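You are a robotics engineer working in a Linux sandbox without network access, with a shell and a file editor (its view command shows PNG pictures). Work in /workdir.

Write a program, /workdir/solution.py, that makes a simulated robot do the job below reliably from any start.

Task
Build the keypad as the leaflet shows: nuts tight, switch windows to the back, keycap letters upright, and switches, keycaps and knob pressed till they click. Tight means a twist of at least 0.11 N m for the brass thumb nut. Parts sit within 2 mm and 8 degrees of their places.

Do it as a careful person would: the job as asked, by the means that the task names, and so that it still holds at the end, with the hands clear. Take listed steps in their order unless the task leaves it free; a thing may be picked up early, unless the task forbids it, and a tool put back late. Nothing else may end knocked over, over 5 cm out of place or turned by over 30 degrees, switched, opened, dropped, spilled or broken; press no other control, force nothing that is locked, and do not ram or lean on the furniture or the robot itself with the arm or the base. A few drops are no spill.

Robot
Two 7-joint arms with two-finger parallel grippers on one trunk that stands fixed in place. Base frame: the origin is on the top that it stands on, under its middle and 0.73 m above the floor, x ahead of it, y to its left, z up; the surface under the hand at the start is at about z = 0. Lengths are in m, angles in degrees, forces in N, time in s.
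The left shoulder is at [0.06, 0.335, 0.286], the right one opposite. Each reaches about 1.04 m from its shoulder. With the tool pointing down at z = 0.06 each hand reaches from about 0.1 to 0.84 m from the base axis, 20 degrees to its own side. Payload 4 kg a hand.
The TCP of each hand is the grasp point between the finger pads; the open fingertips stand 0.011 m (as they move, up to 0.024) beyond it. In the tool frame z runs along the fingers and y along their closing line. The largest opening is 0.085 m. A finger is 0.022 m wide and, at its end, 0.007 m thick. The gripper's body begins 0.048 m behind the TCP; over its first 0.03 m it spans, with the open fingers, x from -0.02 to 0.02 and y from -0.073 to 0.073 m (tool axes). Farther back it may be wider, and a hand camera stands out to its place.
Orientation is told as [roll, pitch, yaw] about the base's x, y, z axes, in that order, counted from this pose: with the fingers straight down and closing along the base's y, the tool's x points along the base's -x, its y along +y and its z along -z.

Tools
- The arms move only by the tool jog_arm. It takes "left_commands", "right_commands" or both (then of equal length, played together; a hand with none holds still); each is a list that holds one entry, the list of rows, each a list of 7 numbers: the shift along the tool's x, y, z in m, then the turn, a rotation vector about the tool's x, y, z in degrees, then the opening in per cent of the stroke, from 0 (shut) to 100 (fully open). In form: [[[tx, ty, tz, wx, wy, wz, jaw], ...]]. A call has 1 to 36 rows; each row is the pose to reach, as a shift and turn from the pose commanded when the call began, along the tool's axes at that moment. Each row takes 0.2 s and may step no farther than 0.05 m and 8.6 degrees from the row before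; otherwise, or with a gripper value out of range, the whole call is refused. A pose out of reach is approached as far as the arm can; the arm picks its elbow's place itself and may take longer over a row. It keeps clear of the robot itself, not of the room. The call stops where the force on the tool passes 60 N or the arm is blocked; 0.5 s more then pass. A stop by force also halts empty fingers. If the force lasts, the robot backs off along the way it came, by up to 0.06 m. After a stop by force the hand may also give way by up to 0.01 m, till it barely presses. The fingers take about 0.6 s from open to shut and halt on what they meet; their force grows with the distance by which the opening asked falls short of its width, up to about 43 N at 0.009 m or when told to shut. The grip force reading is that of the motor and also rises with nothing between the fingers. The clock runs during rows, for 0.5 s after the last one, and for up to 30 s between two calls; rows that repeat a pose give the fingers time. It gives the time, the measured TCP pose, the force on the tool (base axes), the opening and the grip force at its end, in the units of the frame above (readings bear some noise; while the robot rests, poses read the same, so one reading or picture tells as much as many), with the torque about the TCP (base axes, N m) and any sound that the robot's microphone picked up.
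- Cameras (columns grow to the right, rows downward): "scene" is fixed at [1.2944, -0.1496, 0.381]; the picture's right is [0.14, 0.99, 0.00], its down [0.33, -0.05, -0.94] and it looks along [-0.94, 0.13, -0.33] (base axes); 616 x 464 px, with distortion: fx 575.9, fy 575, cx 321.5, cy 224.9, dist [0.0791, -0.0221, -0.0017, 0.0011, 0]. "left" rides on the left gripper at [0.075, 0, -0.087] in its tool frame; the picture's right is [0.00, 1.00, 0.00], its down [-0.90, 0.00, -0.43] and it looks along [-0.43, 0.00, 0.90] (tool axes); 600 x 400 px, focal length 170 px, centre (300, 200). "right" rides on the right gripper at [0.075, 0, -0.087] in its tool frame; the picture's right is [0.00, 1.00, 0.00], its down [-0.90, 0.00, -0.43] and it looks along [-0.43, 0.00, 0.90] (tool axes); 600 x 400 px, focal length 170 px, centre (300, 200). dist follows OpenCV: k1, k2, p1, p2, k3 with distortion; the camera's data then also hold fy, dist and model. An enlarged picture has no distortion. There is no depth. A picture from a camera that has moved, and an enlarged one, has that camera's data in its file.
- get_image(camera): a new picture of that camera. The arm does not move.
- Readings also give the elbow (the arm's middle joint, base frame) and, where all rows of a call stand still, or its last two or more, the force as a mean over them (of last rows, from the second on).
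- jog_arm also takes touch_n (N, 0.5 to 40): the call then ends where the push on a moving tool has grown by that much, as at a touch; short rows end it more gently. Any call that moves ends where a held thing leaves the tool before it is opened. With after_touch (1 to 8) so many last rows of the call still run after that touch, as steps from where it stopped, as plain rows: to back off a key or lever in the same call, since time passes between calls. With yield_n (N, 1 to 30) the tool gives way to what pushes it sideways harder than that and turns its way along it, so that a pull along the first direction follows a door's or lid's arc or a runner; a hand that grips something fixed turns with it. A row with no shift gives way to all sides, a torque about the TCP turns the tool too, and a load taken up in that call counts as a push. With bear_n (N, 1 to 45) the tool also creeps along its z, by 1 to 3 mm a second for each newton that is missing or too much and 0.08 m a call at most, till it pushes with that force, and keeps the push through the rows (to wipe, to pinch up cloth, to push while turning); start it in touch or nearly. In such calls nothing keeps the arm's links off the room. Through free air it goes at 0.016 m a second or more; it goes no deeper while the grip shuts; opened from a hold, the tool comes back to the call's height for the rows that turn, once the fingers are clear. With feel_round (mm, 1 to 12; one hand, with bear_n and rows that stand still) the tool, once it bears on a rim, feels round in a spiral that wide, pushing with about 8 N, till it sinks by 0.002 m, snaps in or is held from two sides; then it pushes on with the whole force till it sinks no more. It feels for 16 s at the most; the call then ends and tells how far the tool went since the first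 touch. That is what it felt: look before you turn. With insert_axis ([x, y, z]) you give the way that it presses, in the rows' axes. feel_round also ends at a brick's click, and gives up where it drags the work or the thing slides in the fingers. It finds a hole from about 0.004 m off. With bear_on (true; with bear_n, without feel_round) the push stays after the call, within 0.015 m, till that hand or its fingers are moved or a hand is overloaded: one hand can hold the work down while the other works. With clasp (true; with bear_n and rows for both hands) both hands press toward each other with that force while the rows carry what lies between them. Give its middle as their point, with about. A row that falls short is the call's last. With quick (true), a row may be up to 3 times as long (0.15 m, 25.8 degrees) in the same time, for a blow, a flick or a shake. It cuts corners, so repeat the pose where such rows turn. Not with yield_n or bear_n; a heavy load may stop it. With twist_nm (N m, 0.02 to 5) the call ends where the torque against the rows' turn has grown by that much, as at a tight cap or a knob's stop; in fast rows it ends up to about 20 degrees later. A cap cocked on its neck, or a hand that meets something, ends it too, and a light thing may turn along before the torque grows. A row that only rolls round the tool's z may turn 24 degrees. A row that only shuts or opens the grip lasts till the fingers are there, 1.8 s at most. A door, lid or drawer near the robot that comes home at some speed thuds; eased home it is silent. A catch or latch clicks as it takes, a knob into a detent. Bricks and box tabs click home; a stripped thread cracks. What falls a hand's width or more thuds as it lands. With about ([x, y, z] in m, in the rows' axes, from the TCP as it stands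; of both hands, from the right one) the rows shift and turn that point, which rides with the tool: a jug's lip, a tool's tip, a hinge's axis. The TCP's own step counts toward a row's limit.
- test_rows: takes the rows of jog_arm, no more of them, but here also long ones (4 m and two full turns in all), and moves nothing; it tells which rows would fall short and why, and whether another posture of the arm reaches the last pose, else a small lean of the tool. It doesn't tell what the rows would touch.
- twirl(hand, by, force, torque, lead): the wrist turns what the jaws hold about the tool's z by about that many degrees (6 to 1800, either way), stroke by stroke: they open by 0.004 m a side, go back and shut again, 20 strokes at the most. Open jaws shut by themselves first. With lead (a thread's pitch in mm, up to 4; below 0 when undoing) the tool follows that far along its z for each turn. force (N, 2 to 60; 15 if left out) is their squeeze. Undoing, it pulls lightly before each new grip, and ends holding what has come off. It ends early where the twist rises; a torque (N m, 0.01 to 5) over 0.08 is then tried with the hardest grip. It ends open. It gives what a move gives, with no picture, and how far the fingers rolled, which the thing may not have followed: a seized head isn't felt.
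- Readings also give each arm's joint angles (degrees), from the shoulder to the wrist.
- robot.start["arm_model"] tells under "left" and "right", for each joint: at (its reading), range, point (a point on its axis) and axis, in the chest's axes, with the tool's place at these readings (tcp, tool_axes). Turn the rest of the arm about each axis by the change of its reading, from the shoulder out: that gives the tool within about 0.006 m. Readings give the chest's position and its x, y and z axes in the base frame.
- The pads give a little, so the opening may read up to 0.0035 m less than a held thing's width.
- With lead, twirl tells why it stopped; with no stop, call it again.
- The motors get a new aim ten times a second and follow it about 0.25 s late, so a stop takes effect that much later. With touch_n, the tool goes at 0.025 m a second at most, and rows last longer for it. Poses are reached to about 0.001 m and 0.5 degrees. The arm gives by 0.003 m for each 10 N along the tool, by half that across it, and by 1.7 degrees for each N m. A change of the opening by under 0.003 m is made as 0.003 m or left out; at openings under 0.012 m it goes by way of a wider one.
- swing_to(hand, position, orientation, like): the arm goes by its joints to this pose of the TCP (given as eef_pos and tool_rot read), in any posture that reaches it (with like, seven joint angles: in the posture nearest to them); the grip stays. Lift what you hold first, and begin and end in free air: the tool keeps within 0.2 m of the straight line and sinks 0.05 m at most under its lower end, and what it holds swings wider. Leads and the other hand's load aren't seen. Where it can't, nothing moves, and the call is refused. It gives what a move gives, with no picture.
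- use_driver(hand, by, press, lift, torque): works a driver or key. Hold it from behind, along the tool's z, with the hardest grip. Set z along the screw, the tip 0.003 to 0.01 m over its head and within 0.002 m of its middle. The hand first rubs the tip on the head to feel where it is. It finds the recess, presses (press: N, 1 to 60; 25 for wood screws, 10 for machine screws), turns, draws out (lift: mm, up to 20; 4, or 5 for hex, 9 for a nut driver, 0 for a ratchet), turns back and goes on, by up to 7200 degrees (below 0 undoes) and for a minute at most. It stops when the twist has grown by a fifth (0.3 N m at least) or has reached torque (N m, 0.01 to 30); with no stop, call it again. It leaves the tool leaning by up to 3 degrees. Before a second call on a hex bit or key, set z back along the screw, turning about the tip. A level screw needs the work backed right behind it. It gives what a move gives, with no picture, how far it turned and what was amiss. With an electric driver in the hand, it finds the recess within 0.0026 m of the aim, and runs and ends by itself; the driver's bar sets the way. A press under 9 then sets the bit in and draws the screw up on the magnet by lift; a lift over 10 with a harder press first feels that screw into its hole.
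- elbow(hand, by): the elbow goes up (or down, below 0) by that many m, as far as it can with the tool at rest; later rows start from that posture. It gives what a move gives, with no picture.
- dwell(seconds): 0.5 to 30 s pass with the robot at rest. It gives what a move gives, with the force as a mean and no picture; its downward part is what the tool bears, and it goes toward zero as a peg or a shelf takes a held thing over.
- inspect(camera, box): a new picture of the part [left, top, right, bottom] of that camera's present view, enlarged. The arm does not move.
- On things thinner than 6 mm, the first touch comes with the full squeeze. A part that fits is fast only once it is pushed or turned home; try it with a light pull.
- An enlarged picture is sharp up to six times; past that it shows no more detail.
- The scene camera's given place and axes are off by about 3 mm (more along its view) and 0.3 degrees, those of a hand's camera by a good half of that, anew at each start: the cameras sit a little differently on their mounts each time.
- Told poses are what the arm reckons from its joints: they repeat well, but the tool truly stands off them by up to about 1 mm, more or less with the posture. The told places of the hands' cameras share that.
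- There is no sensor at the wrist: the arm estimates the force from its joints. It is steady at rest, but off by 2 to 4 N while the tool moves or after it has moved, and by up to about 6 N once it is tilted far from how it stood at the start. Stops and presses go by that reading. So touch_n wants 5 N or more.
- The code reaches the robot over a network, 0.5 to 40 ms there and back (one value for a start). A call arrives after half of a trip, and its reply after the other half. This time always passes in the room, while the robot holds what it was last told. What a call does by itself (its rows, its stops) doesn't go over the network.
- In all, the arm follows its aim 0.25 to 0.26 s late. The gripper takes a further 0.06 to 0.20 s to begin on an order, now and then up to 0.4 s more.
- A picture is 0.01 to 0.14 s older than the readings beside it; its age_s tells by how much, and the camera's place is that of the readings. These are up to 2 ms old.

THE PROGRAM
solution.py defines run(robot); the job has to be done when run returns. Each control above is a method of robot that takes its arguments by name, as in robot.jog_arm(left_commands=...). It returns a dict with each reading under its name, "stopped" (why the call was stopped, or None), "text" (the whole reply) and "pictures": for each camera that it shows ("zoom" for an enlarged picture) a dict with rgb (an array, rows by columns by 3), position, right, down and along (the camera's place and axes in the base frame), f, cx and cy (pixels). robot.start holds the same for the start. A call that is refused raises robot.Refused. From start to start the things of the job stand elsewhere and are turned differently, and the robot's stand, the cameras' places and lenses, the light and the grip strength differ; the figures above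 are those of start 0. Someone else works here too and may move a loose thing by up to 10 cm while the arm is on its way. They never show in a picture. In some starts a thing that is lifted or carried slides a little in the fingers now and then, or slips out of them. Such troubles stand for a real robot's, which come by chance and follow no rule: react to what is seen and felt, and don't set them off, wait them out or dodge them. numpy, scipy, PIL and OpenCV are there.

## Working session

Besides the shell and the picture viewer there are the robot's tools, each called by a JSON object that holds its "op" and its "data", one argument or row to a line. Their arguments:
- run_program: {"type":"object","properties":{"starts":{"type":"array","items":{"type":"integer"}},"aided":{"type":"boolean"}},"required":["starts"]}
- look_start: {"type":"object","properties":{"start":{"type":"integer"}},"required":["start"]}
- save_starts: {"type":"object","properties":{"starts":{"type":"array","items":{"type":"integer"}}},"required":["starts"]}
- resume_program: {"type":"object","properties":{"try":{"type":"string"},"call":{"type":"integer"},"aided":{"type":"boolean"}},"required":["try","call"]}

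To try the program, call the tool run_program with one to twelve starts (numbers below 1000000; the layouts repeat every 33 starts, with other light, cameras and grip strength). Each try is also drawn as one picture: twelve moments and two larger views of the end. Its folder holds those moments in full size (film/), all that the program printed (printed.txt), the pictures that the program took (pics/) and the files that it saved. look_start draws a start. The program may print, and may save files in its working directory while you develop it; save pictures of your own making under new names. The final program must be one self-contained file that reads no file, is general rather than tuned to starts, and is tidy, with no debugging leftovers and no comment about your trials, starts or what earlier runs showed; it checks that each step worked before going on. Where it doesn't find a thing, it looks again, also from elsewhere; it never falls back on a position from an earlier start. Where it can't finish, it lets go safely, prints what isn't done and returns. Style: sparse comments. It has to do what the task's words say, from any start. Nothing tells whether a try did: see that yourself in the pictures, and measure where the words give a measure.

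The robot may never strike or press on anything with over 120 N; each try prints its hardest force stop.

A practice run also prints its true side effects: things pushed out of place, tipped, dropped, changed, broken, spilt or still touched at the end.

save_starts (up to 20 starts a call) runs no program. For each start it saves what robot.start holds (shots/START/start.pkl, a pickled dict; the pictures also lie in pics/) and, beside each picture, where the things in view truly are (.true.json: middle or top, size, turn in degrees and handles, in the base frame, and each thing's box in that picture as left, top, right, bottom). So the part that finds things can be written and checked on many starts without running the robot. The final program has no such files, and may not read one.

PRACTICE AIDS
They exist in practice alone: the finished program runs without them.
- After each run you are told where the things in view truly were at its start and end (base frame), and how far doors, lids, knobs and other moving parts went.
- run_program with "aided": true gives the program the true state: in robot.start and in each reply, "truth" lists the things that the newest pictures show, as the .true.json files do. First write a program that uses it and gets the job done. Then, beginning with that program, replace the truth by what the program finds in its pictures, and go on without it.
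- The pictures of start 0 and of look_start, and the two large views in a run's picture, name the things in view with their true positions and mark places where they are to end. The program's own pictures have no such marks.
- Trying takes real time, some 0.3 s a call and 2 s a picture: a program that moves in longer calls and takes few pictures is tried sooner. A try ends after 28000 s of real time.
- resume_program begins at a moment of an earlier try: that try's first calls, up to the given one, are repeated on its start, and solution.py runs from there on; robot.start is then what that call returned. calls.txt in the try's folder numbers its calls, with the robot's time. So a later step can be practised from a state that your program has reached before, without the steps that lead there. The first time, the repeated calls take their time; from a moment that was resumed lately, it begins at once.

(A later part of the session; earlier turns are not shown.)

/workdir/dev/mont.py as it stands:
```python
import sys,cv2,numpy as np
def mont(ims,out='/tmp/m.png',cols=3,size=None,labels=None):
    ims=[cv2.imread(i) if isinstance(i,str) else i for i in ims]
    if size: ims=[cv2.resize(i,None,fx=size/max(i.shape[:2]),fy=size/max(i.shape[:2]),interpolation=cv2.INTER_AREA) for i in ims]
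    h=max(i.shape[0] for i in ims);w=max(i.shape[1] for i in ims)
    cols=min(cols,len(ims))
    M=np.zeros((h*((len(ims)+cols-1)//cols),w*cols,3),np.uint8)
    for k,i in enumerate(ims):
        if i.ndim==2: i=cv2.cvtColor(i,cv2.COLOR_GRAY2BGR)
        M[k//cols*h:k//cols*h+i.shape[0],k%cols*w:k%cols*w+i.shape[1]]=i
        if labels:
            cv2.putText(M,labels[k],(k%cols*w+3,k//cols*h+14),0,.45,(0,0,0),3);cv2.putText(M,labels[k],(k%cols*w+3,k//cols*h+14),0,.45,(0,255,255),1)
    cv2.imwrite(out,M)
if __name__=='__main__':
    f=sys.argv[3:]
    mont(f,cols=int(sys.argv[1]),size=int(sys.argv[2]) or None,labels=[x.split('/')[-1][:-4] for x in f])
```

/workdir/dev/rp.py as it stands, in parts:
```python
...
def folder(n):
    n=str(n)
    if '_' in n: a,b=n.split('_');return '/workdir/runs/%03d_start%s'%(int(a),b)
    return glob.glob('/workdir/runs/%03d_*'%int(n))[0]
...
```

{"op": "run_program", "data": {
  "starts": [31,30,2,12,0,1,13,28]
}}

```text
start 31: the program ran to its end; ended at 168 s after 146 calls; force stops 0; side effects: none; picture: runs/028_start31/film.png
truly, at the start (base frame, m): keypad base middle [0.357, -0.041, 0.016], turned -170.0 degrees; keypad circuit board middle [0.172, 0.272, 0.01], turned 72.0 degrees; switch plate middle [0.392, 0.159, 0.019], turned -94.0 degrees; brass thumb nut middle [0.487, 0.298, 0.006], turned -175.0 degrees; brass thumb nut middle [0.214, -0.048, 0.006], turned -96.0 degrees; yellow key switch middle [0.163, -0.217, 0.009], turned 161.0 degrees; red key switch middle [0.414, -0.422, 0.009], turned -49.0 degrees; green key switch middle [0.287, -0.477, 0.009], turned -108.0 degrees; blue key switch middle [0.145, -0.03, 0.009], turned 50.0 degrees; purple key switch middle [0.375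, 0.029, 0.009], turned -77.0 degrees; yellow keycap middle [0.435, -0.178, 0.005], turned 103.0 degrees; red keycap middle [0.413, -0.302, 0.005], turned -47.0 degrees; green keycap middle [0.395, -0.121, 0.005], turned -89.0 degrees; blue keycap middle [0.215, -0.267, 0.005], turned -97.0 degrees; purple keycap middle [0.447, -0.113, 0.005], turned 168.0 degrees; volume knob middle [0.293, 0.315, 0.008], turned -105.0 degrees
truly, at the end (base frame, m): keypad base middle [0.356, -0.041, 0.016], turned -170.0 degrees; keypad circuit board middle [0.356, -0.041, 0.024], turned -170.0 degrees; switch plate middle [0.357, -0.04, 0.018], turned -170.0 degrees; brass thumb nut middle [0.435, -0.034, 0.031], turned 163.0 degrees; brass thumb nut middle [0.214, -0.048, 0.006], turned -96.0 degrees; yellow key switch middle [0.163, -0.217, 0.009], turned 161.0 degrees; red key switch middle [0.414, -0.422, 0.009], turned -49.0 degrees; green key switch middle [0.287, -0.477, 0.009], turned -108.0 degrees; blue key switch middle [0.145, -0.03, 0.009], turned 50.0 degrees; purple key switch middle [0.375, 0.029, 0.009], turned -77.0 degrees; yellow keycap middle [0.435, -0.178, 0.005], turned 103.0 degrees; red keycap middle [0.413, -0.302, 0.005], turned -47.0 degrees; green keycap middle [0.395, -0.121, 0.005], turned -89.0 degrees; blue keycap middle [0.215, -0.267, 0.005], turned -97.0 degrees; purple keycap middle [0.447, -0.113, 0.005], turned 168.0 degrees; volume knob middle [0.293, 0.315, 0.008], turned -105.0 degrees

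start 30: the program ran to its end; ended at 170 s after 143 calls; force stops 0; side effects: none; picture: runs/028_start30/film.png
truly, at the start (base frame, m): keypad base middle [0.428, 0.152, 0.016], turned -8.0 degrees; keypad circuit board middle [0.714, 0.15, 0.01], turned 96.0 degrees; switch plate middle [0.788, -0.099, 0.019], turned -179.0 degrees; brass thumb nut middle [0.618, 0.148, 0.006], turned -142.0 degrees; brass thumb nut middle [0.544, -0.008, 0.006], turned -99.0 degrees; yellow key switch middle [0.571, -0.119, 0.009], turned -166.0 degrees; green key switch middle [0.363, -0.128, 0.009], turned 36.0 degrees; blue key switch middle [0.159, 0.112, 0.009], turned -25.0 degrees; purple key switch middle [0.604, 0.029, 0.009], turned 68.0 degrees; yellow keycap middle [0.218, -0.019, 0.019], turned -44.0 degrees; red keycap middle [0.239, -0.116, 0.005], turned -172.0 degrees; green keycap middle [0.196, 0.013, 0.019], turned -168.0 degrees; blue keycap middle [0.1, 0.067, 0.005], turned 44.0 degrees; purple keycap middle [0.416, -0.105, 0.005], turned 22.0 degrees; volume knob middle [0.621, -0.116, 0.008], turned -167.0 degrees; keypad leaflet middle [0.477, -0.299, 0.133], turned 180.0 degrees
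truly, at the end (base frame, m): keypad base middle [0.428, 0.151, 0.016], turned -8.0 degrees; keypad circuit board middle [0.427, 0.151, 0.024], turned -8.0 degrees; switch plate middle [0.428, 0.151, 0.018], turned -8.0 degrees; brass thumb nut middle [0.351, 0.169, 0.031], turned -168.0 degrees; brass thumb nut middle [0.544, -0.008, 0.006], turned -99.0 degrees; yellow key switch middle [0.571, -0.119, 0.009], turned -166.0 degrees; red key switch middle [0.076, -0.051, 0.009], turned -69.0 degrees; green key switch middle [0.363, -0.128, 0.009], turned 36.0 degrees; blue key switch middle [0.159, 0.112, 0.009], turned -25.0 degrees; purple key switch middle [0.604, 0.029, 0.009], turned 68.0 degrees; yellow keycap middle [0.218, -0.019, 0.019], turned -44.0 degrees; red keycap middle [0.239, -0.116, 0.005], turned -172.0 degrees; green keycap middle [0.196, 0.013, 0.019], turned -168.0 degrees; blue keycap middle [0.1, 0.067, 0.005], turned 44.0 degrees; purple keycap middle [0.416, -0.105, 0.005], turned 22.0 degrees; volume knob middle [0.621, -0.116, 0.008], turned -167.0 degrees

start 2: the program ran to its end; ended at 256 s after 202 calls; force stops 0; side effects: none; picture: runs/028_start2/film.png
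truly, at the start (base frame, m): keypad base middle [0.617, -0.121, 0.016], turned 164.0 degrees; keypad circuit board middle [0.639, -0.017, 0.01], turned -176.0 degrees; switch plate middle [0.828, -0.14, 0.019], turned 178.0 degrees; brass thumb nut middle [0.841, 0.073, 0.006], turned -5.0 degrees; brass thumb nut middle [0.623, 0.087, 0.006], turned 3.0 degrees; yellow key switch middle [0.376, -0.156, 0.009], turned -8.0 degrees; red key switch middle [0.239, 0.116, 0.009], turned 20.0 degrees; green key switch middle [0.523, 0.126, 0.009], turned -41.0 degrees; blue key switch middle [0.5, 0.013, 0.009], turned 118.0 degrees; purple key switch middle [0.483, -0.111, 0.009], turned 65.0 degrees; yellow keycap middle [0.617, 0.158, 0.005], turned -2.0 degrees; red keycap middle [0.397, -0.114, 0.005], turned 58.0 degrees; green keycap middle [0.465, 0.078, 0.005], turned 141.0 degrees; blue keycap middle [0.281, -0.089, 0.005], turned -118.0 degrees; purple keycap middle [0.295, 0.158, 0.005], turned 91.0 degrees; volume knob middle [0.566, 0.125, 0.008], turned 64.0 degrees
truly, at the end (base frame, m): keypad base middle [0.426, 0.256, 0.016], turned -160.0 degrees; keypad circuit board middle [0.426, 0.256, 0.024], turned -160.0 degrees; switch plate middle [0.426, 0.256, 0.018], turned -160.0 degrees; brass thumb nut middle [0.502, 0.275, 0.031], turned -61.0 degrees; brass thumb nut middle [0.623, 0.087, 0.006], turned 3.0 degrees; yellow key switch middle [0.376, -0.156, 0.009], turned -8.0 degrees; red key switch middle [0.239, 0.116, 0.009], turned 20.0 degrees; green key switch middle [0.523, 0.126, 0.009], turned -41.0 degrees; blue key switch middle [0.5, 0.013, 0.009], turned 118.0 degrees; purple key switch middle [0.483, -0.111, 0.009], turned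 65.0 degrees; yellow keycap middle [0.617, 0.158, 0.005], turned -2.0 degrees; red keycap middle [0.397, -0.114, 0.005], turned 58.0 degrees; green keycap middle [0.465, 0.078, 0.005], turned 141.0 degrees; blue keycap middle [0.281, -0.089, 0.005], turned -118.0 degrees; purple keycap middle [0.295, 0.158, 0.005], turned 91.0 degrees; volume knob middle [0.566, 0.125, 0.008], turned 64.0 degrees

start 12: the program ran to its end; ended at 179 s after 143 calls; force stops 0; side effects: none; picture: runs/028_start12/film.png
truly, at the start (base frame, m): keypad base middle [0.343, 0.079, 0.016], turned 9.0 degrees; keypad circuit board middle [0.244, 0.35, 0.019], turned 59.0 degrees; switch plate middle [0.379, 0.296, 0.019], turned -113.0 degrees; brass thumb nut middle [0.204, 0.22, 0.006], turned -114.0 degrees; brass thumb nut middle [0.241, 0.173, 0.006], turned -18.0 degrees; yellow key switch middle [0.455, -0.026, 0.009], turned 85.0 degrees; red key switch middle [0.37, -0.052, 0.009], turned -145.0 degrees; green key switch middle [0.174, -0.224, 0.009], turned 159.0 degrees; blue key switch middle [0.428, -0.255, 0.009], turned -59.0 degrees; purple key switch middle [0.363, 0.163, 0.009], turned 103.0 degrees; yellow keycap middle [0.322, -0.271, 0.019], turned -110.0 degrees; red keycap middle [0.425, -0.207, 0.005], turned -24.0 degrees; green keycap middle [0.128, 0.193, 0.005], turned 165.0 degrees; blue keycap middle [0.221, -0.069, 0.005], turned -111.0 degrees; purple keycap middle [0.404, -0.099, 0.005], turned -117.0 degrees; volume knob middle [0.142, -0.029, 0.008], turned 7.0 degrees
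truly, at the end (base frame, m): keypad base middle [0.342, 0.08, 0.016], turned 9.0 degrees; keypad circuit board middle [0.342, 0.08, 0.024], turned 9.0 degrees; switch plate middle [0.342, 0.079, 0.018], turned 9.0 degrees; brass thumb nut middle [0.264, 0.076, 0.031], turned -128.0 degrees; brass thumb nut middle [0.241, 0.173, 0.006], turned -18.0 degrees; yellow key switch middle [0.455, -0.026, 0.009], turned 85.0 degrees; red key switch middle [0.37, -0.052, 0.009], turned -145.0 degrees; green key switch middle [0.174, -0.224, 0.009], turned 159.0 degrees; blue key switch middle [0.428, -0.255, 0.009], turned -59.0 degrees; purple key switch middle [0.363, 0.163, 0.009], turned 103.0 degrees; yellow keycap middle [0.322, -0.271, 0.019], turned -110.0 degrees; red keycap middle [0.425, -0.207, 0.005], turned -24.0 degrees; green keycap middle [0.128, 0.193, 0.005], turned 165.0 degrees; blue keycap middle [0.221, -0.069, 0.005], turned -111.0 degrees; purple keycap middle [0.404, -0.099, 0.005], turned -117.0 degrees; volume knob middle [0.142, -0.029, 0.008], turned 7.0 degrees

start 0: the program ran to its end; ended at 294 s after 224 calls; force stops 0; side effects: none; picture: runs/028_start0/film.png
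truly, at the start (base frame, m): keypad base middle [0.442, -0.014, 0.016], turned -15.0 degrees; keypad circuit board middle [0.089, -0.128, 0.018], turned 26.0 degrees; switch plate middle [0.204, 0.035, 0.019], turned 11.0 degrees; brass thumb nut middle [0.184, -0.185, 0.006], turned -55.0 degrees; brass thumb nut middle [0.353, -0.112, 0.006], turned -85.0 degrees; yellow key switch middle [0.489, 0.158, 0.009], turned 149.0 degrees; red key switch middle [0.661, -0.059, 0.009], turned 17.0 degrees; green key switch middle [0.541, 0.06, 0.009], turned -88.0 degrees; blue key switch middle [0.801, -0.065, 0.008], turned -170.0 degrees; purple key switch middle [0.403, 0.07, 0.009], turned 30.0 degrees; yellow keycap middle [0.69, 0.19, 0.005], turned -149.0 degrees; red keycap middle [0.78, -0.132, 0.005], turned -103.0 degrees; green keycap middle [0.605, 0.105, 0.005], turned 150.0 degrees; blue keycap middle [0.595, -0.187, 0.005], turned -89.0 degrees; purple keycap middle [0.513, -0.174, 0.005], turned -171.0 degrees; volume knob middle [0.414, -0.116, 0.008], turned -126.0 degrees
truly, at the end (base frame, m): keypad base middle [0.443, -0.014, 0.016], turned -15.0 degrees; keypad circuit board middle [0.443, -0.014, 0.024], turned -15.0 degrees; switch plate middle [0.443, -0.014, 0.018], turned -15.0 degrees; brass thumb nut middle [0.184, -0.185, 0.006], turned -55.0 degrees; brass thumb nut middle [0.353, -0.112, 0.006], turned -85.0 degrees; yellow key switch middle [0.296, 0.048, 0.007], turned -104.0 degrees; red key switch middle [0.661, -0.059, 0.009], turned 17.0 degrees; green key switch middle [0.424, -0.019, 0.022], turned -15.0 degrees; blue key switch middle [0.801, -0.065, 0.008], turned -170.0 degrees; purple key switch middle [0.403,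 0.07, 0.009], turned 30.0 degrees; yellow keycap middle [0.69, 0.19, 0.005], turned -149.0 degrees; red keycap middle [0.78, -0.132, 0.005], turned -103.0 degrees; green keycap middle [0.605, 0.105, 0.005], turned 150.0 degrees; blue keycap middle [0.595, -0.187, 0.005], turned -89.0 degrees; purple keycap middle [0.513, -0.174, 0.005], turned -171.0 degrees; volume knob middle [0.414, -0.116, 0.008], turned -126.0 degrees

start 1: the program ran to its end; ended at 225 s after 188 calls; force stops 0; side effects: none; picture: runs/028_start1/film.png
truly, at the start (base frame, m): keypad base middle [0.563, 0.108, 0.016], turned -167.0 degrees; keypad circuit board middle [0.697, 0.148, 0.01], turned 91.0 degrees; switch plate middle [0.785, -0.068, 0.019], turned 177.0 degrees; brass thumb nut middle [0.467, -0.006, 0.006], turned 124.0 degrees; brass thumb nut middle [0.523, 0.011, 0.006], turned -163.0 degrees; yellow key switch middle [0.428, -0.13, 0.009], turned -167.0 degrees; red key switch middle [0.441, 0.14, 0.009], turned 131.0 degrees; green key switch middle [0.543, -0.035, 0.009], turned 38.0 degrees; blue key switch middle [0.211, 0.082, 0.009], turned 108.0 degrees; purple key switch middle [0.613, 0.03, 0.009], turned -116.0 degrees; yellow keycap middle [0.497, -0.09, 0.005], turned -25.0 degrees; red keycap middle [0.285, -0.243, 0.005], turned -61.0 degrees; green keycap middle [0.556, -0.073, 0.005], turned 115.0 degrees; blue keycap middle [0.445, -0.027, 0.005], turned 114.0 degrees; purple keycap middle [0.389, 0.155, 0.005], turned -94.0 degrees; volume knob middle [0.589, -0.013, 0.008], turned 20.0 degrees
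truly, at the end (base frame, m): keypad base middle [0.563, 0.108, 0.016], turned -167.0 degrees; keypad circuit board middle [0.563, 0.108, 0.024], turned -167.0 degrees; switch plate middle [0.562, 0.108, 0.018], turned -167.0 degrees; brass thumb nut middle [0.467, -0.006, 0.006], turned 124.0 degrees; brass thumb nut middle [0.523, 0.011, 0.006], turned -163.0 degrees; yellow key switch middle [0.428, -0.13, 0.009], turned -167.0 degrees; red key switch middle [0.441, 0.14, 0.009], turned 131.0 degrees; green key switch middle [0.543, -0.035, 0.009], turned 38.0 degrees; blue key switch middle [0.211, 0.082, 0.009], turned 108.0 degrees; purple key switch middle [0.613, 0.03, 0.009], turned -116.0 degrees; yellow keycap middle [0.497, -0.09, 0.005], turned -25.0 degrees; red keycap middle [0.285, -0.243, 0.005], turned -61.0 degrees; green keycap middle [0.556, -0.073, 0.005], turned 115.0 degrees; blue keycap middle [0.445, -0.027, 0.005], turned 114.0 degrees; purple keycap middle [0.389, 0.155, 0.005], turned -94.0 degrees; volume knob middle [0.589, -0.013, 0.008], turned 20.0 degrees

start 13: the program ran to its end; ended at 330 s after 230 calls; force stops 0; side effects: none; picture: runs/028_start13/film.png
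truly, at the start (base frame, m): keypad base middle [0.26, 0.079, 0.016], turned -125.0 degrees; keypad circuit board middle [0.192, 0.462, 0.01], turned -134.0 degrees; switch plate middle [0.433, 0.297, 0.019], turned -81.0 degrees; brass thumb nut middle [0.37, 0.414, 0.006], turned 93.0 degrees; brass thumb nut middle [0.406, 0.024, 0.006], turned -168.0 degrees; yellow key switch middle [0.227, -0.142, 0.009], turned 18.0 degrees; red key switch middle [0.148, -0.117, 0.009], turned 175.0 degrees; green key switch middle [0.444, -0.229, 0.009], turned 111.0 degrees; blue key switch middle [0.219, -0.071, 0.008], turned 16.0 degrees; purple key switch middle [0.459, 0.157, 0.009], turned 22.0 degrees; yellow keycap middle [0.401, -0.228, 0.005], turned -101.0 degrees; red keycap middle [0.319, -0.259, 0.019], turned 120.0 degrees; green keycap middle [0.157, 0.181, 0.005], turned 25.0 degrees; purple keycap middle [0.174, -0.212, 0.005], turned -114.0 degrees; volume knob middle [0.318, 0.198, 0.008], turned -98.0 degrees; keypad leaflet middle [0.595, 0.083, 0.133], turned -88.0 degrees
truly, at the end (base frame, m): keypad base middle [0.259, 0.075, 0.016], turned -125.0 degrees; keypad circuit board middle [0.259, 0.075, 0.024], turned -126.0 degrees; switch plate middle [0.259, 0.075, 0.018], turned -125.0 degrees; brass thumb nut middle [0.37, 0.414, 0.006], turned 93.0 degrees; brass thumb nut middle [0.406, 0.024, 0.006], turned -168.0 degrees; yellow key switch middle [0.229, -0.146, 0.008], turned 18.0 degrees; red key switch middle [0.148, -0.117, 0.009], turned 175.0 degrees; green key switch middle [0.261, 0.094, 0.022], turned -125.0 degrees; blue key switch middle [0.219, -0.071, 0.008], turned 16.0 degrees; purple key switch middle [0.459, 0.157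, 0.009], turned 22.0 degrees; yellow keycap middle [0.401, -0.228, 0.005], turned -101.0 degrees; red keycap middle [0.318, -0.257, 0.019], turned 119.0 degrees; green keycap middle [0.157, 0.181, 0.005], turned 25.0 degrees; purple keycap middle [0.174, -0.212, 0.005], turned -114.0 degrees; volume knob middle [0.318, 0.198, 0.008], turned -98.0 degrees; black parts block middle [0.283, -0.185, 0.007], turned -95.0 degrees

start 28: the program ran to its end; ended at 384 s after 263 calls; force stops 0; side effects: none; picture: runs/028_start28/film.png
truly, at the start (base frame, m): keypad base middle [0.375, 0.135, 0.016], turned -108.0 degrees; keypad circuit board middle [0.276, 0.345, 0.019], turned 10.0 degrees; switch plate middle [0.472, 0.338, 0.019], turned -63.0 degrees; brass thumb nut middle [0.243, 0.156, 0.006], turned -92.0 degrees; brass thumb nut middle [0.242, 0.026, 0.006], turned -149.0 degrees; yellow key switch middle [0.47, 0.016, 0.009], turned -178.0 degrees; red key switch middle [0.202, -0.05, 0.008], turned 2.0 degrees; green key switch middle [0.386, -0.199, 0.009], turned 130.0 degrees; blue key switch middle [0.384, -0.098, 0.009], turned 70.0 degrees; purple key switch middle [0.206, -0.126, 0.009], turned 171.0 degrees; yellow keycap middle [0.1, 0.075, 0.005], turned -120.0 degrees; red keycap middle [0.192, -0.015, 0.005], turned -136.0 degrees; green keycap middle [0.112, -0.048, 0.005], turned 40.0 degrees; blue keycap middle [0.295, -0.248, 0.019], turned -93.0 degrees; purple keycap middle [0.241, -0.187, 0.011], turned 143.0 degrees; volume knob middle [0.195, 0.111, 0.008], turned -74.0 degrees
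truly, at the end (base frame, m): keypad base middle [0.376, 0.135, 0.016], turned -108.0 degrees; keypad circuit board middle [0.376, 0.135, 0.024], turned -108.0 degrees; switch plate middle [0.375, 0.135, 0.018], turned -108.0 degrees; brass thumb nut middle [0.243, 0.156, 0.006], turned -92.0 degrees; brass thumb nut middle [0.242, 0.026, 0.006], turned -149.0 degrees; yellow key switch middle [0.366, 0.136, 0.022], turned -108.0 degrees; red key switch middle [0.384, 0.131, 0.022], turned -108.0 degrees; green key switch middle [0.372, 0.155, 0.022], turned -108.0 degrees; blue key switch middle [0.36, 0.118, 0.022], turned -108.0 degrees; purple key switch middle [0.406, -0.004, 0.008], turned -67.0 degrees; yellow keycap middle [0.1, 0.075, 0.005], turned -120.0 degrees; red keycap middle [0.192, -0.015, 0.005], turned -136.0 degrees; green keycap middle [0.112, -0.048, 0.005], turned 40.0 degrees; blue keycap middle [0.295, -0.248, 0.019], turned -93.0 degrees; purple keycap middle [0.241, -0.187, 0.011], turned 143.0 degrees; volume knob middle [0.195, 0.111, 0.008], turned -74.0 degrees
```

```bash
cd /workdir/runs; tail -8 028_start31/log.txt | cut -c1-200; cat > ../dev/lg.sh <<'E'
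#!/bin/bash
# lg.sh 28_0 [from] [to]: compact log
d=$(printf "/workdir/runs/%03d_start%s" ${1%_*} ${1#*_})
awk -v a=${2:-0} -v b=${3:-9999} '/^#/{n=substr($1,2)+0} n>=a&&n<=b' $d/log.txt | sed -E 's/  +/ /g;s/\[ /[/g;s/ \]/]/g;s/sight_keypad \[[^]]*\] y[-0-9]+ t[0-9]+/sight/;s/ None \[\]//;s/check_hold/hold/;s/-0\. /0 /g;s/\. / /g;s/\.\]/]/g' | cut -c1-${W:-150}
E
cd ../dev; bash lg.sh 28_0 125;  bash lg.sh 28_1 115
```

```text
  File "solution.py", line 1701, in screw
    arm.spin(2 * half, width - 5 * MM)
    ~~~~~~~~^^^^^^^^^^^^^^^^^^^^^^^^^^
  File "solution.py", line 990, in spin
    return self.jog((way + way[::-1]) * 2, ([opening] * len(way) + [self.asked] * len(way)) * 2)
           ~~~~~~~~^^^^^^^^^^^^^^^^^^^^^^^^^^^^^^^^^^^^^^^^^^^^^^^^^^^^^^^^^^^^^^^^^^^^^^^^^^^^^
TypeError: jog() takes 2 positional arguments but 3 were given
NOT DONE ['left nut', 'right nut']
#125 t143/203 locate plate [383.2 10.9 29.7] y-10 t9 
#125 t143/203 plan plate r c1.1 lean9 pitch0 tip[0 0 1] 
#131 t149/211 review plate [382.7 10.9 28.8] y-10 t9 ag1.00 
#137 t156/223 hold w52.0 ag0.97 d[0.6 0.2 -0.2] r[-0.1 -0.1 0.1] 
#144 t160/236 sight ag0.88 d[0 -0.9 -0.4] r[0 0 -0.3] 
#148 t161/241 hold w52.0 ag1.00 d[-0.4 0.2 0.1] r[-0.1 -0.1 0] 
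#149 jog err [0 -0.3 -2.2] F [-1.94 0.39 -5.51]
#154 t168/260 sight ag0.81 d[0.1 -0.1 0.1] r[0 0 -0] 
#154 t168/260 height plate -0.18 ag0.99 d[0.2 0.3 -0.2] r[0 0 0.2] 
#156 t171/264 identify green switch [541.2 59.1 -0] y-88 t0 
#156 t171/265 plan green switch r c1.3 lean0 pitch0 tip[0 0 8] 
#159 t177/270 review green switch [541.2 59.1 -0] y-88 t0 ag0.86 
#163 t182/277 hold w13.9 ag0.93 d[0 0 0.3] r[0 -0.7 0] 
#166 t187/285 sight ag1.00 d[0.3 0.2 0.1] r[0 0 0.1] 
#168 t188/287 hold w13.9 ag0.83 d[-0.2 0.2 0.3] r[0.1 -0.4 -0] 
#169 jog err [-0.6 -0.2 -1.8] F [-2.74 -0.09 -6.43]
#171 t193/309 press True dz-0.6 F[-5 -2.7 15.8] 
#176 t197/321 sight ag0.98 d[0.4 0.2 -0.1] r[0 0 -0] 
#176 t197/321 height green switch 0.10 ag0.91 d[0.1 0 -1.1] r[0.1 0.1 0.1] 
#179 t204/328 identify left nut [184.8 -184.9 0] y-1 t0 
#181 t208/333 identify yellow keycap [690.2 190.4 -0] y-149 t0 
#183 t212/336 identify right nut [354.2 -111.5 0] y3 t0 
#185 t214/339 identify yellow switch [489.5 158.5 0] y150 t0 
#185 t214/340 plan yellow switch l c2.3 lean0 pitch0 tip[2.5 0 8] 
#188 t221/345 review yellow switch [489.8 158.5 0] y150 t0 ag0.81 
yellow switch: the yellow switch is not where it should be
#195 t231/358 identify yellow switch [536.9 76.7 9.6] y-164 t104 
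#195 t231/358 plan yellow switch r c7.6 lean24 pitch80 tip[0 -2.4 10.5] 
#199 t245/370 review yellow switch [536.4 75.8 9.6] y-164 t104 ag0.83 
#203 t251/376 hold w15.6 ag0.84 d[-0.6 0 0.2] r[0 -0.8 -0] 
#206 t257/385 hold w15.6 ag0.90 d[0.1 0.2 -0] r[0 0.1 0.1] 
#209 t263/391 put_aside 
#211 t266/394 identify yellow switch [310 43.9 0.3] y-100 t30 
#211 t266/395 plan yellow switch r c0.7 lean30 pitch0 tip[0 0 8] 
#214 t273/400 review yellow switch [310.5 44.2 0.3] y-100 t30 ag0.86 
yellow switch: the yellow switch is not where it should be
#222 t287/417 identify yellow switch [304.8 45.9 9.6] y-104 t104 
#222 t287/418 plan yellow switch r c7.7 lean34 pitch70 tip[0 -0.4 8.3] 
yellow switch: the right arm has no free way
#223 t292/422 plan yellow switch r c7.7 lean34 pitch70 tip[0 -0.4 8.3] 
yellow switch: the right arm has no free way
NOT DONE ['yellow switch', 'blue switch']
#119 t135/168 review board [697.2 148 -0] y91 t0 ag0.96 
#125 t140/174 hold w12.2 ag0.90 d[-0.2 -0.1 0.1] r[0 -0.1 0.1] 
#132 t150/187 sight ag0.98 d[0.7 -0.3 -0.3] r[0 0 -0.1] 
#136 t151/191 hold w12.2 ag0.93 d[-0.1 0 -0.1] r[0.1 0.2 -0] 
#137 jog err [0.1 0.1 -2.8] F [-1.45 -1.34 -4.5]
#142 t158/203 sight ag1.00 d[0.4 0.1 0.2] r[0 0 0] 
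#142 t158/203 height board 0.18 ag0.97 d[0 -0.1 0.2] r[0.1 -0.1 -0.1] 
#144 t160/207 locate plate [785.6 -67.7 16] y177 t0 
#144 t160/207 plan plate r c4.3 lean0 pitch0 tip[60 0 1] 
#150 t171/219 review plate [784.7 -68.2 16] y177 t0 ag0.99 
#156 t177/227 hold w52.1 ag0.85 d[0.9 0 0.1] r[0.1 -0.4 -0.2] 
#163 t183/238 sight ag0.76 d[-1.7 -0.4 -0.5] r[0 0 -0.1] 
#167 t184/243 hold w52.1 ag0.97 d[-0.1 -0.1 0] r[-0.1 0 -0.1] 
#168 jog err [0.4 -0.4 -3] F [-0.77 0.86 -10.3]
#173 t191/259 sight ag0.73 d[-0.7 0.5 0] r[0 0 0] 
#173 t191/260 height plate 0.62 ag1.00 d[0.5 0.1 0.6] r[0 0 0.1] 
#175 t193/263 identify green keycap [555.6 -73.2 -0] y115 t0 
#178 t199/269 identify green switch [543.2 -35 -0] y38 t0 
#178 t199/270 plan green switch !! no hand can take the green switch 
green switch: no hand can take the green switch
#181 t207/279 identify green switch [543.1 -35.2 -0] y38 t0 
#181 t207/280 plan green switch !! no hand can take the green switch 
green switch: no hand can take the green switch
#183 t212/285 identify green switch [543.1 -35 -0] y38 t0 
#183 t212/286 plan green switch !! no hand can take the green switch 
green switch: no hand can take the green switch
#186 t220/293 identify green switch [543.8 -34.8 0] y38 t0 
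#186 t220/294 plan green switch !! no hand can take the green switch 
green switch: no hand can take the green switch
#188 t225/298 identify green switch [543.7 -35 0] y39 t0 
#188 t225/299 plan green switch !! no hand can take the green switch 
green switch: no hand can take the green switch
NOT DONE ['green switch', 'yellow switch']
```

```bash
cd /workdir/dev; bash lg.sh 28_0 50 124 | grep -vE "sight|hold"; echo; bash lg.sh 28_1 50 118| grep -vE "sight|hold"; echo; bash lg.sh 28_13 50 | grep -vE "sight|locate"
```

```text
#51 t45/67 locate base [442.6 -15.2 -0.1] y-15 t0 
#51 t45/80 workable True [442.6 -15.2 -0.1] y-15 t0 
#53 t52/87 locate board [89.9 -128.4 8] y26 t6 
#53 t52/88 plan board l c2.9 lean14 pitch20 tip[-46 0 5] 
#59 t62/100 review board [90.6 -128.1 8.3] y27 t6 ag0.96 
#72 t77/122 put_aside 
#75 t82/128 locate board [381.2 -271.2 -0] y79 t0 
#75 t82/128 plan board l c1.8 lean0 pitch0 tip[-46 0 2.6] 
#81 t91/136 review board [381.6 -270.8 0] y79 t0 ag0.93 
#99 jog err [0.4 0 -2.4] F [0.36 1.33 -3.31]
#104 t116/172 height board -0.02 ag0.85 d[-0.2 0.2 -0] r[-0.1 0 0.2] 
#106 t118/175 locate plate [204.5 33.9 16] y11 t0 
#106 t118/175 plan plate r c1.7 lean0 pitch0 tip[0 0 2.3] 
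#113 t128/184 review plate [204.7 34.2 15.9] y11 t0 ag1.00 
plate: the plate is not where it should be

#51 t42/71 locate base None 
#85 t78/113 survey 13 spots 
#89 t90/123 locate base None 
#111 t121/152 locate base [562.7 108.3 -0] y-167 t0 
#111 t121/155 workable True [562.7 108.3 -0] y-167 t0 
#114 t128/161 locate board [697.2 147.8 -0] y91 t0 
#114 t128/161 plan board l c1.0 lean0 pitch0 tip[-46 0 2.6] 

#51 t54/87 workable True [260.7 79.8 0] y-125 t0 cpu6
#53 t64/95 plan board l c2.7 lean20 pitch20 tip[-46 0 5] 
#58 t69/101 review board [193.3 463.5 -0] y-134 t0 ag0.95 
#64 t75/109 hold w12.0 ag0.83 d[-1 0 0.5] r[0 0.4 -0] 
#71 t90/128 hold w12.0 ag0.95 d[-0.2 0.3 -0] r[0 0 0.1] 
#74 t96/135 put_aside 
#77 t102/141 plan board r c1.4 lean0 pitch0 tip[-46 0 2.6] 
#82 t106/145 review board [574.3 -302.4 0.1] y0 t0 ag0.94 
#88 t112/152 hold w12.0 ag0.98 d[0.1 -0.1 0.3] r[0 -0.1 -0] 
#100 t128/175 hold w12.0 ag0.99 d[-0.3 0.3 -0.2] r[-0.2 -0.1 -0] 
#101 jog err [0.1 0.4 -6.6] F [-1.17 0.92 -12.2]
#102 jog err [-0.1 -0.1 -6.7] F [-0.12 0.32 -1.8] stopped in row 36 (right hand): the forc []
#103 jog err [-0.1 -0.6 -6.5] F [0.39 -3.37 -13.17]
#114 t153/230 hold w12.0 ag0.67 d[-0.8 -0.1 -2.1] r[2.8 -0.2 -0.6] 
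#115 jog err [0.2 0.5 -6.6] F [2.04 0.68 -13.97]
#116 jog err [0.2 0.5 -6.7] F [1.96 0.77 -14.06]
#117 jog err [0.2 0.5 -6.7] F [2.31 1.39 -13.83]
#128 t178/276 hold w12.0 ag0.66 d[0.2 0.3 -2.1] r[3.3 -0.5 -0] 
#129 jog err [-0.3 0.3 -2.6] F [-0.25 0.72 -8.08]
#134 t186/289 height board 0.27 ag0.89 d[-0.3 -0.3 0.3] r[0 -0.1 -0.2] 
#136 t190/292 plan plate l c1.6 lean0 pitch0 tip[0 0 2.3] 
#141 t195/298 review plate [433.5 297 16.1] y-81 t0 ag1.00 
#147 t201/306 hold w52.0 ag0.90 d[0.5 -0.1 -0.9] r[0 -0.1 0] 
#159 t210/322 hold w52.0 ag1.00 d[-0.2 0.5 0.1] r[-0.1 0 -0.1] 
#160 jog err [0 -0.2 -2.4] F [-1.79 2.62 -8.71]
#165 t217/338 height plate -0.08 ag0.99 d[-0.1 -0.3 -0.1] r[-0.1 0 0] 
#167 t220/341 identify green switch [445.2 -228.4 -0] y111 t0 
#167 t220/341 plan green switch r c1.4 lean0 pitch0 tip[0 0 8] 
#170 t226/346 review green switch [444.5 -228.4 0] y111 t0 ag0.86 
#174 t232/353 hold w14.8 ag0.89 d[0.6 0.4 -0.5] r[4.7 2.1 -0.2] 
#176 t235/357 hold w14.8 ag0.93 d[0.1 -0.2 0.1] r[0 -0.9 -0.1] 
#179 t241/364 put_aside 
#183 t247/369 identify green switch [425.3 -43.5 0.3] y125 t30 
#183 t247/369 plan green switch l c2.4 lean30 pitch0 tip[0 0 8] 
#187 t255/377 review green switch [425.6 -44 0.3] y125 t30 ag0.97 
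#191 t261/383 hold w14.0 ag0.97 d[0.2 -0.1 -0.2] r[-0.1 0.4 -0] 
#196 t270/395 hold w14.0 ag0.92 d[-0.1 -0.1 0.4] r[0 -0.6 0] 
#197 jog err [-0.2 -0.1 -1.5] F [-2.66 0.04 -5.1]
#200 t277/420 press True dz-0.9 F[-4.5 4.3 25.1] 
#205 t281/432 height green switch 0.33 ag0.89 d[0 0 -0.2] r[0.1 0 -0] 
#207 t284/435 identify yellow keycap [401.3 -227.7 0] y-100 t0 
#209 t287/438 identify left nut [407.4 23.5 0] y-3 t0 
#211 t291/441 identify right nut [371.1 414.4 0] y-1 t0 
#214 t298/447 identify yellow switch [227.2 -143 0] y18 t0 
#214 t298/448 plan yellow switch l c3.9 lean0 pitch0 tip[-2.5 0 8] 
#217 t301/451 review yellow switch [227.8 -142.6 0] y18 t0 ag0.80 
#219 jog err [-0.6 -2.5 -2.6] F [1.72 1.49 -0.83] stopped in row 2 (left hand): the held t []
yellow switch: the yellow switch is not where it should be
#224 t312/462 identify yellow switch [228.6 -142.9 0.3] y18 t30 
#224 t312/462 plan yellow switch !! no hand can take the yellow switch 
yellow switch: no hand can take the yellow switch
#226 t320/469 identify yellow switch [227.9 -142.9 0.3] y18 t30 
#226 t320/469 plan yellow switch !! no hand can take the yellow switch 
yellow switch: no hand can take the yellow switch
#228 t325/474 identify yellow switch [227.9 -143 0.3] y18 t30 
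#228 t325/475 plan yellow switch !! no hand can take the yellow switch 
yellow switch: no hand can take the yellow switch
#230 t330/479 identify yellow switch [228.3 -143.1 0.3] y18 t30 
#230 t330/479 plan yellow switch !! no hand can take the yellow switch 
yellow switch: no hand can take the yellow switch
NOT DONE ['yellow switch', 'blue switch']
```

```bash
cd /workdir/dev; bash lg.sh 28_28 115 | grep -vE "sight|identify.*(nut|keycap)"
```

```text
#117 t137/202 identify green switch [385.9 -197.5 -0] y130 t0 
#117 t137/203 plan green switch l c1.7 lean0 pitch0 tip[0 0 8] 
#120 t142/208 review green switch [386 -197.8 -0] y130 t0 ag0.89 
#124 t148/215 hold w14.1 ag0.90 d[-0.5 0.2 0.4] r[0.1 0.6 0.1] 
#129 t154/227 hold w14.1 ag0.86 d[0.2 -0.2 0.1] r[-0.1 -0.4 0.1] 
#130 jog err [0.2 -0.3 -2.3] F [-0.12 0.13 -6.1]
#132 t159/249 press True dz-0.0 F[-3.3 2 19] 
#137 t163/266 height green switch 0.26 ag0.88 d[0 -0.1 -0.9] r[0 0 0.3] 
#147 t183/287 identify yellow switch [470.1 16.4 0] y-178 t0 
#147 t183/287 plan yellow switch l c3.4 lean0 pitch0 tip[2.5 0 8] 
#151 t200/302 review yellow switch [469.2 17.6 0] y-178 t0 ag0.83 
#155 t206/309 hold w13.4 ag0.99 d[-0.5 0.6 0.1] r[0.3 -0.5 -0.1] 
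#160 t211/317 hold w13.4 ag0.97 d[0.1 -0.3 0.1] r[0 0 -0.1] 
#161 jog err [0.2 -0.1 -2.4] F [-2.1 -0.13 -6.02]
#165 t220/360 press True dz-0.5 F[-9.2 7.6 58.6] 
#170 t225/381 height yellow switch 0.17 ag0.92 d[0 0 -0.4] r[0.1 -0.1 0] 
#174 t231/387 identify blue switch [383.8 -97 -0] y70 t0 
#174 t231/387 plan blue switch l c2.7 lean0 pitch0 tip[2.5 0 8] 
#177 t236/392 review blue switch [384.3 -97 -0] y70 t0 ag0.86 
#181 t242/398 hold w14.1 ag0.96 d[-0.2 0.1 0.4] r[0 -0.7 0] 
#186 t252/411 hold w13.4 ag0.90 d[0.3 0 -0] r[0 -0.2 -0.1] 
#187 jog err [0.1 0.6 -2.4] F [-0.07 -0.79 -6.9]
#189 t257/430 press True dz-0.1 F[-2.4 2.7 18] 
#194 t262/439 height blue switch 0.09 ag0.91 d[0 0.1 -0.5] r[-0.1 0 -0.2] 
#196 t264/442 identify red switch [202.3 -43.6 0.3] y2 t30 
#196 t264/443 plan red switch l c3.7 lean30 pitch0 tip[0 2.5 8] 
#199 t272/448 review red switch [201.9 -44.4 0.3] y2 t30 ag0.79 
#203 t278/454 hold w14.1 ag0.92 d[-0.2 -0.1 0.7] r[0 0.3 0] 
#208 t287/465 hold w14.1 ag0.95 d[0 0.2 0.4] r[0.1 1.1 0] 
#209 jog err [-0.1 -0.1 -1.5] F [0.57 0.74 -3.91]
#212 t293/492 press True dz-1.0 F[-4.3 3.4 24.1] 
#217 t298/516 height red switch 0.14 ag0.88 d[-0.1 0 -0.5] r[0 -0.1 0] 
#221 t306/526 identify purple switch [206 -124.4 -0] y171 t0 
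#221 t306/526 plan purple switch l c1.1 lean0 pitch0 tip[0 0 8] 
#224 t310/529 review purple switch [205.9 -126.4 -0] y171 t0 ag0.83 
purple switch: the purple switch is not where it should be
#231 t320/539 identify purple switch [211.9 -230.7 15.5] y94 t142 
#231 t320/540 plan purple switch l c23.0 lean22 pitch120 tip[-3.5 0 10.4] 
#234 t327/544 review purple switch [212.4 -230.8 15.5] y94 t142 ag0.92 
#238 t333/549 hold w15.7 ag0.82 d[0 0 0.6] r[0 -1.5 0] 
#240 t337/554 hold w15.7 ag0.80 d[-0.2 -0.2 0.6] r[0.1 0 -0.2] 
#243 t343/559 put_aside 
#245 t345/564 identify purple switch [418 -4.9 9.6] y149 t104 
#245 t345/564 plan purple switch r c6.1 lean44 pitch60 tip[-0.3 0 8.2] 
#249 t359/575 review purple switch [417.8 -5.9 9.6] y149 t104 ag0.98 
#253 t365/581 hold w15.7 ag0.86 d[0.2 0.1 -0.2] r[0 1.6 0.1] 
#256 t371/589 hold w15.7 ag0.84 d[-0.2 -0.1 0.1] r[0 -0.1 -0] 
#259 t378/595 put_aside 
#261 t380/599 identify purple switch [410.1 -2 0.3] y-67 t30 
#261 t380/599 plan purple switch l c1.9 lean30 pitch0 tip[0 0 8] 
purple switch: the left arm has no free way
#262 t382/602 plan purple switch l c1.9 lean30 pitch0 tip[0 0 8] 
purple switch: the left arm has no free way
NOT DONE ['purple switch', 'green keycap']
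```

```bash
cd /workdir/dev; for a in "28_0 189 191" "28_0 215 217" "28_28 225 227" "28_13 218 219" "28_13 171 173" "28_28 161 166" "28_0 119 123"; do echo "== $a"; python3 rp.py $a | sed -E 's/jog_a //;s/\[[^]]*\] (touch_n=[0-9]+ )?->/->/' | cut -c1-170; done; rm -f /tmp/m.png; R=../runs/028_start; python3 mont.py 4 390 ${R}0/o188.jpg ${R}28/o224.jpg ${R}13/o217.jpg ${R}13/o174.jpg ${R}28/o155.jpg ${R}28/o124.jpg ${R}1/o178.jpg ${R}1/o51.jpg
```

```text
== 28_0 189 191
189 l 223.4 -> [487.1 160.1  32.5] F [0.5, 0.0, -0.6] T 0.04 w24.1
190 l 224.8 -> [488.1 160.   32.4] F [0.9, -1.0, -0.9] T -0.08 w4.1
191 l 226.5 -> [487.9 160.   77.6] F [0.9, -0.7, -1.8] T -0.32 w4.1
== 28_0 215 217
215 r 275.5 -> [294.7  47.3  28.4] F [-1.2, -0.4, 2.4] T 0.02 w24.5
216 r 276.7 -> [294.8  47.3  28.4] F [-1.3, -0.7, 2.2] T 0.07 w13.9
217 r 278.4 -> [294.2  47.4  74.1] F [-1.1, -0.3, 1.4] T 0.1 w2.7 stopped in row 6 (right hand): the held thing left the tool; the commanded pose is now the
== 28_28 225 227
225 l 312.5 -> [ 205.7 -126.5   32.6] F [1.4, 1.6, 1.7] T 0.0 w23.7
226 l 313.6 -> [ 205.7 -126.5   32.5] F [1.4, 1.8, 1.7] T 0.0 w3.5
227 l 315.3 -> [ 205.7 -126.3   78.1] F [-0.7, 1.6, 0.1] T -0.06 w3.5
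== 28_13 218 219
218 l 304.3 -> [ 226.  -145.6   38.2] F [-2.4, 0.6, 10.5] T 0.07 w24.4
219 l 306.3 -> [ 227.3 -147.8   40.8] F [-2.1, 0.9, 0.8] T -0.06 w4.4 stopped in row 2 (left hand): the held thing left the tool; the commanded pose is now the 
== 28_13 171 173
171 r 229.2 -> [ 444.9 -228.2   32.1] F [0.8, 0.6, 0.3] T 0.08 w24.0
172 r 230.5 -> [ 444.8 -228.2   32. ] F [0.7, 0.6, 0.5] T 0.08 w14.8
173 r 232.2 -> [ 444.3 -228.7   77.8] F [-1.1, 2.3, -3.4] T -0.04 w14.8
== 28_28 161 166
161 l 214.1 -> [364.9 134.   46.6] F [0.8, 2.0, 6.0] T 0.03 w13.4
162 l 215.2 -> [364.9 134.   46.4] F [-0.9, 2.9, 13.3] T 0.06 w13.4
163 l 216.1 -> [364.9 133.9  46.3] F [-2.3, 3.7, 20.4] T 0.08 w13.4
164 l 217.3 -> [364.9 133.9  46.2] F [-3.8, 4.6, 27.9] T 0.09 w13.4
165 l 219.8 -> [365.  134.2  45. ] F [-9.2, 7.6, 58.6] T 0.11 w14.1 heard: snap
166 l 221.3 -> [365.  134.2  45.1] F [-4.0, 4.0, 30.2] T 0.09 w14.1
== 28_0 119 123
119 138_zoom.png r | 120 swing r 136.3 -> [391.6   8.1  83.9] F [2.6, -0.9, 0.6] T -0.12 w40.1 stopped (right hand): the held thing left the tool; the commanded pose is n
121 swing r 138.9 -> [ 539.9 -226.8  481.1] F [-1.7, -0.6, 2.2] T -0.05 w40.1
122 swing l 140.7 -> [391.5   7.8 264.2] F [0.0, -1.1, -0.5] T -0.01 w20.1
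123 143_zoom.png l | 
```

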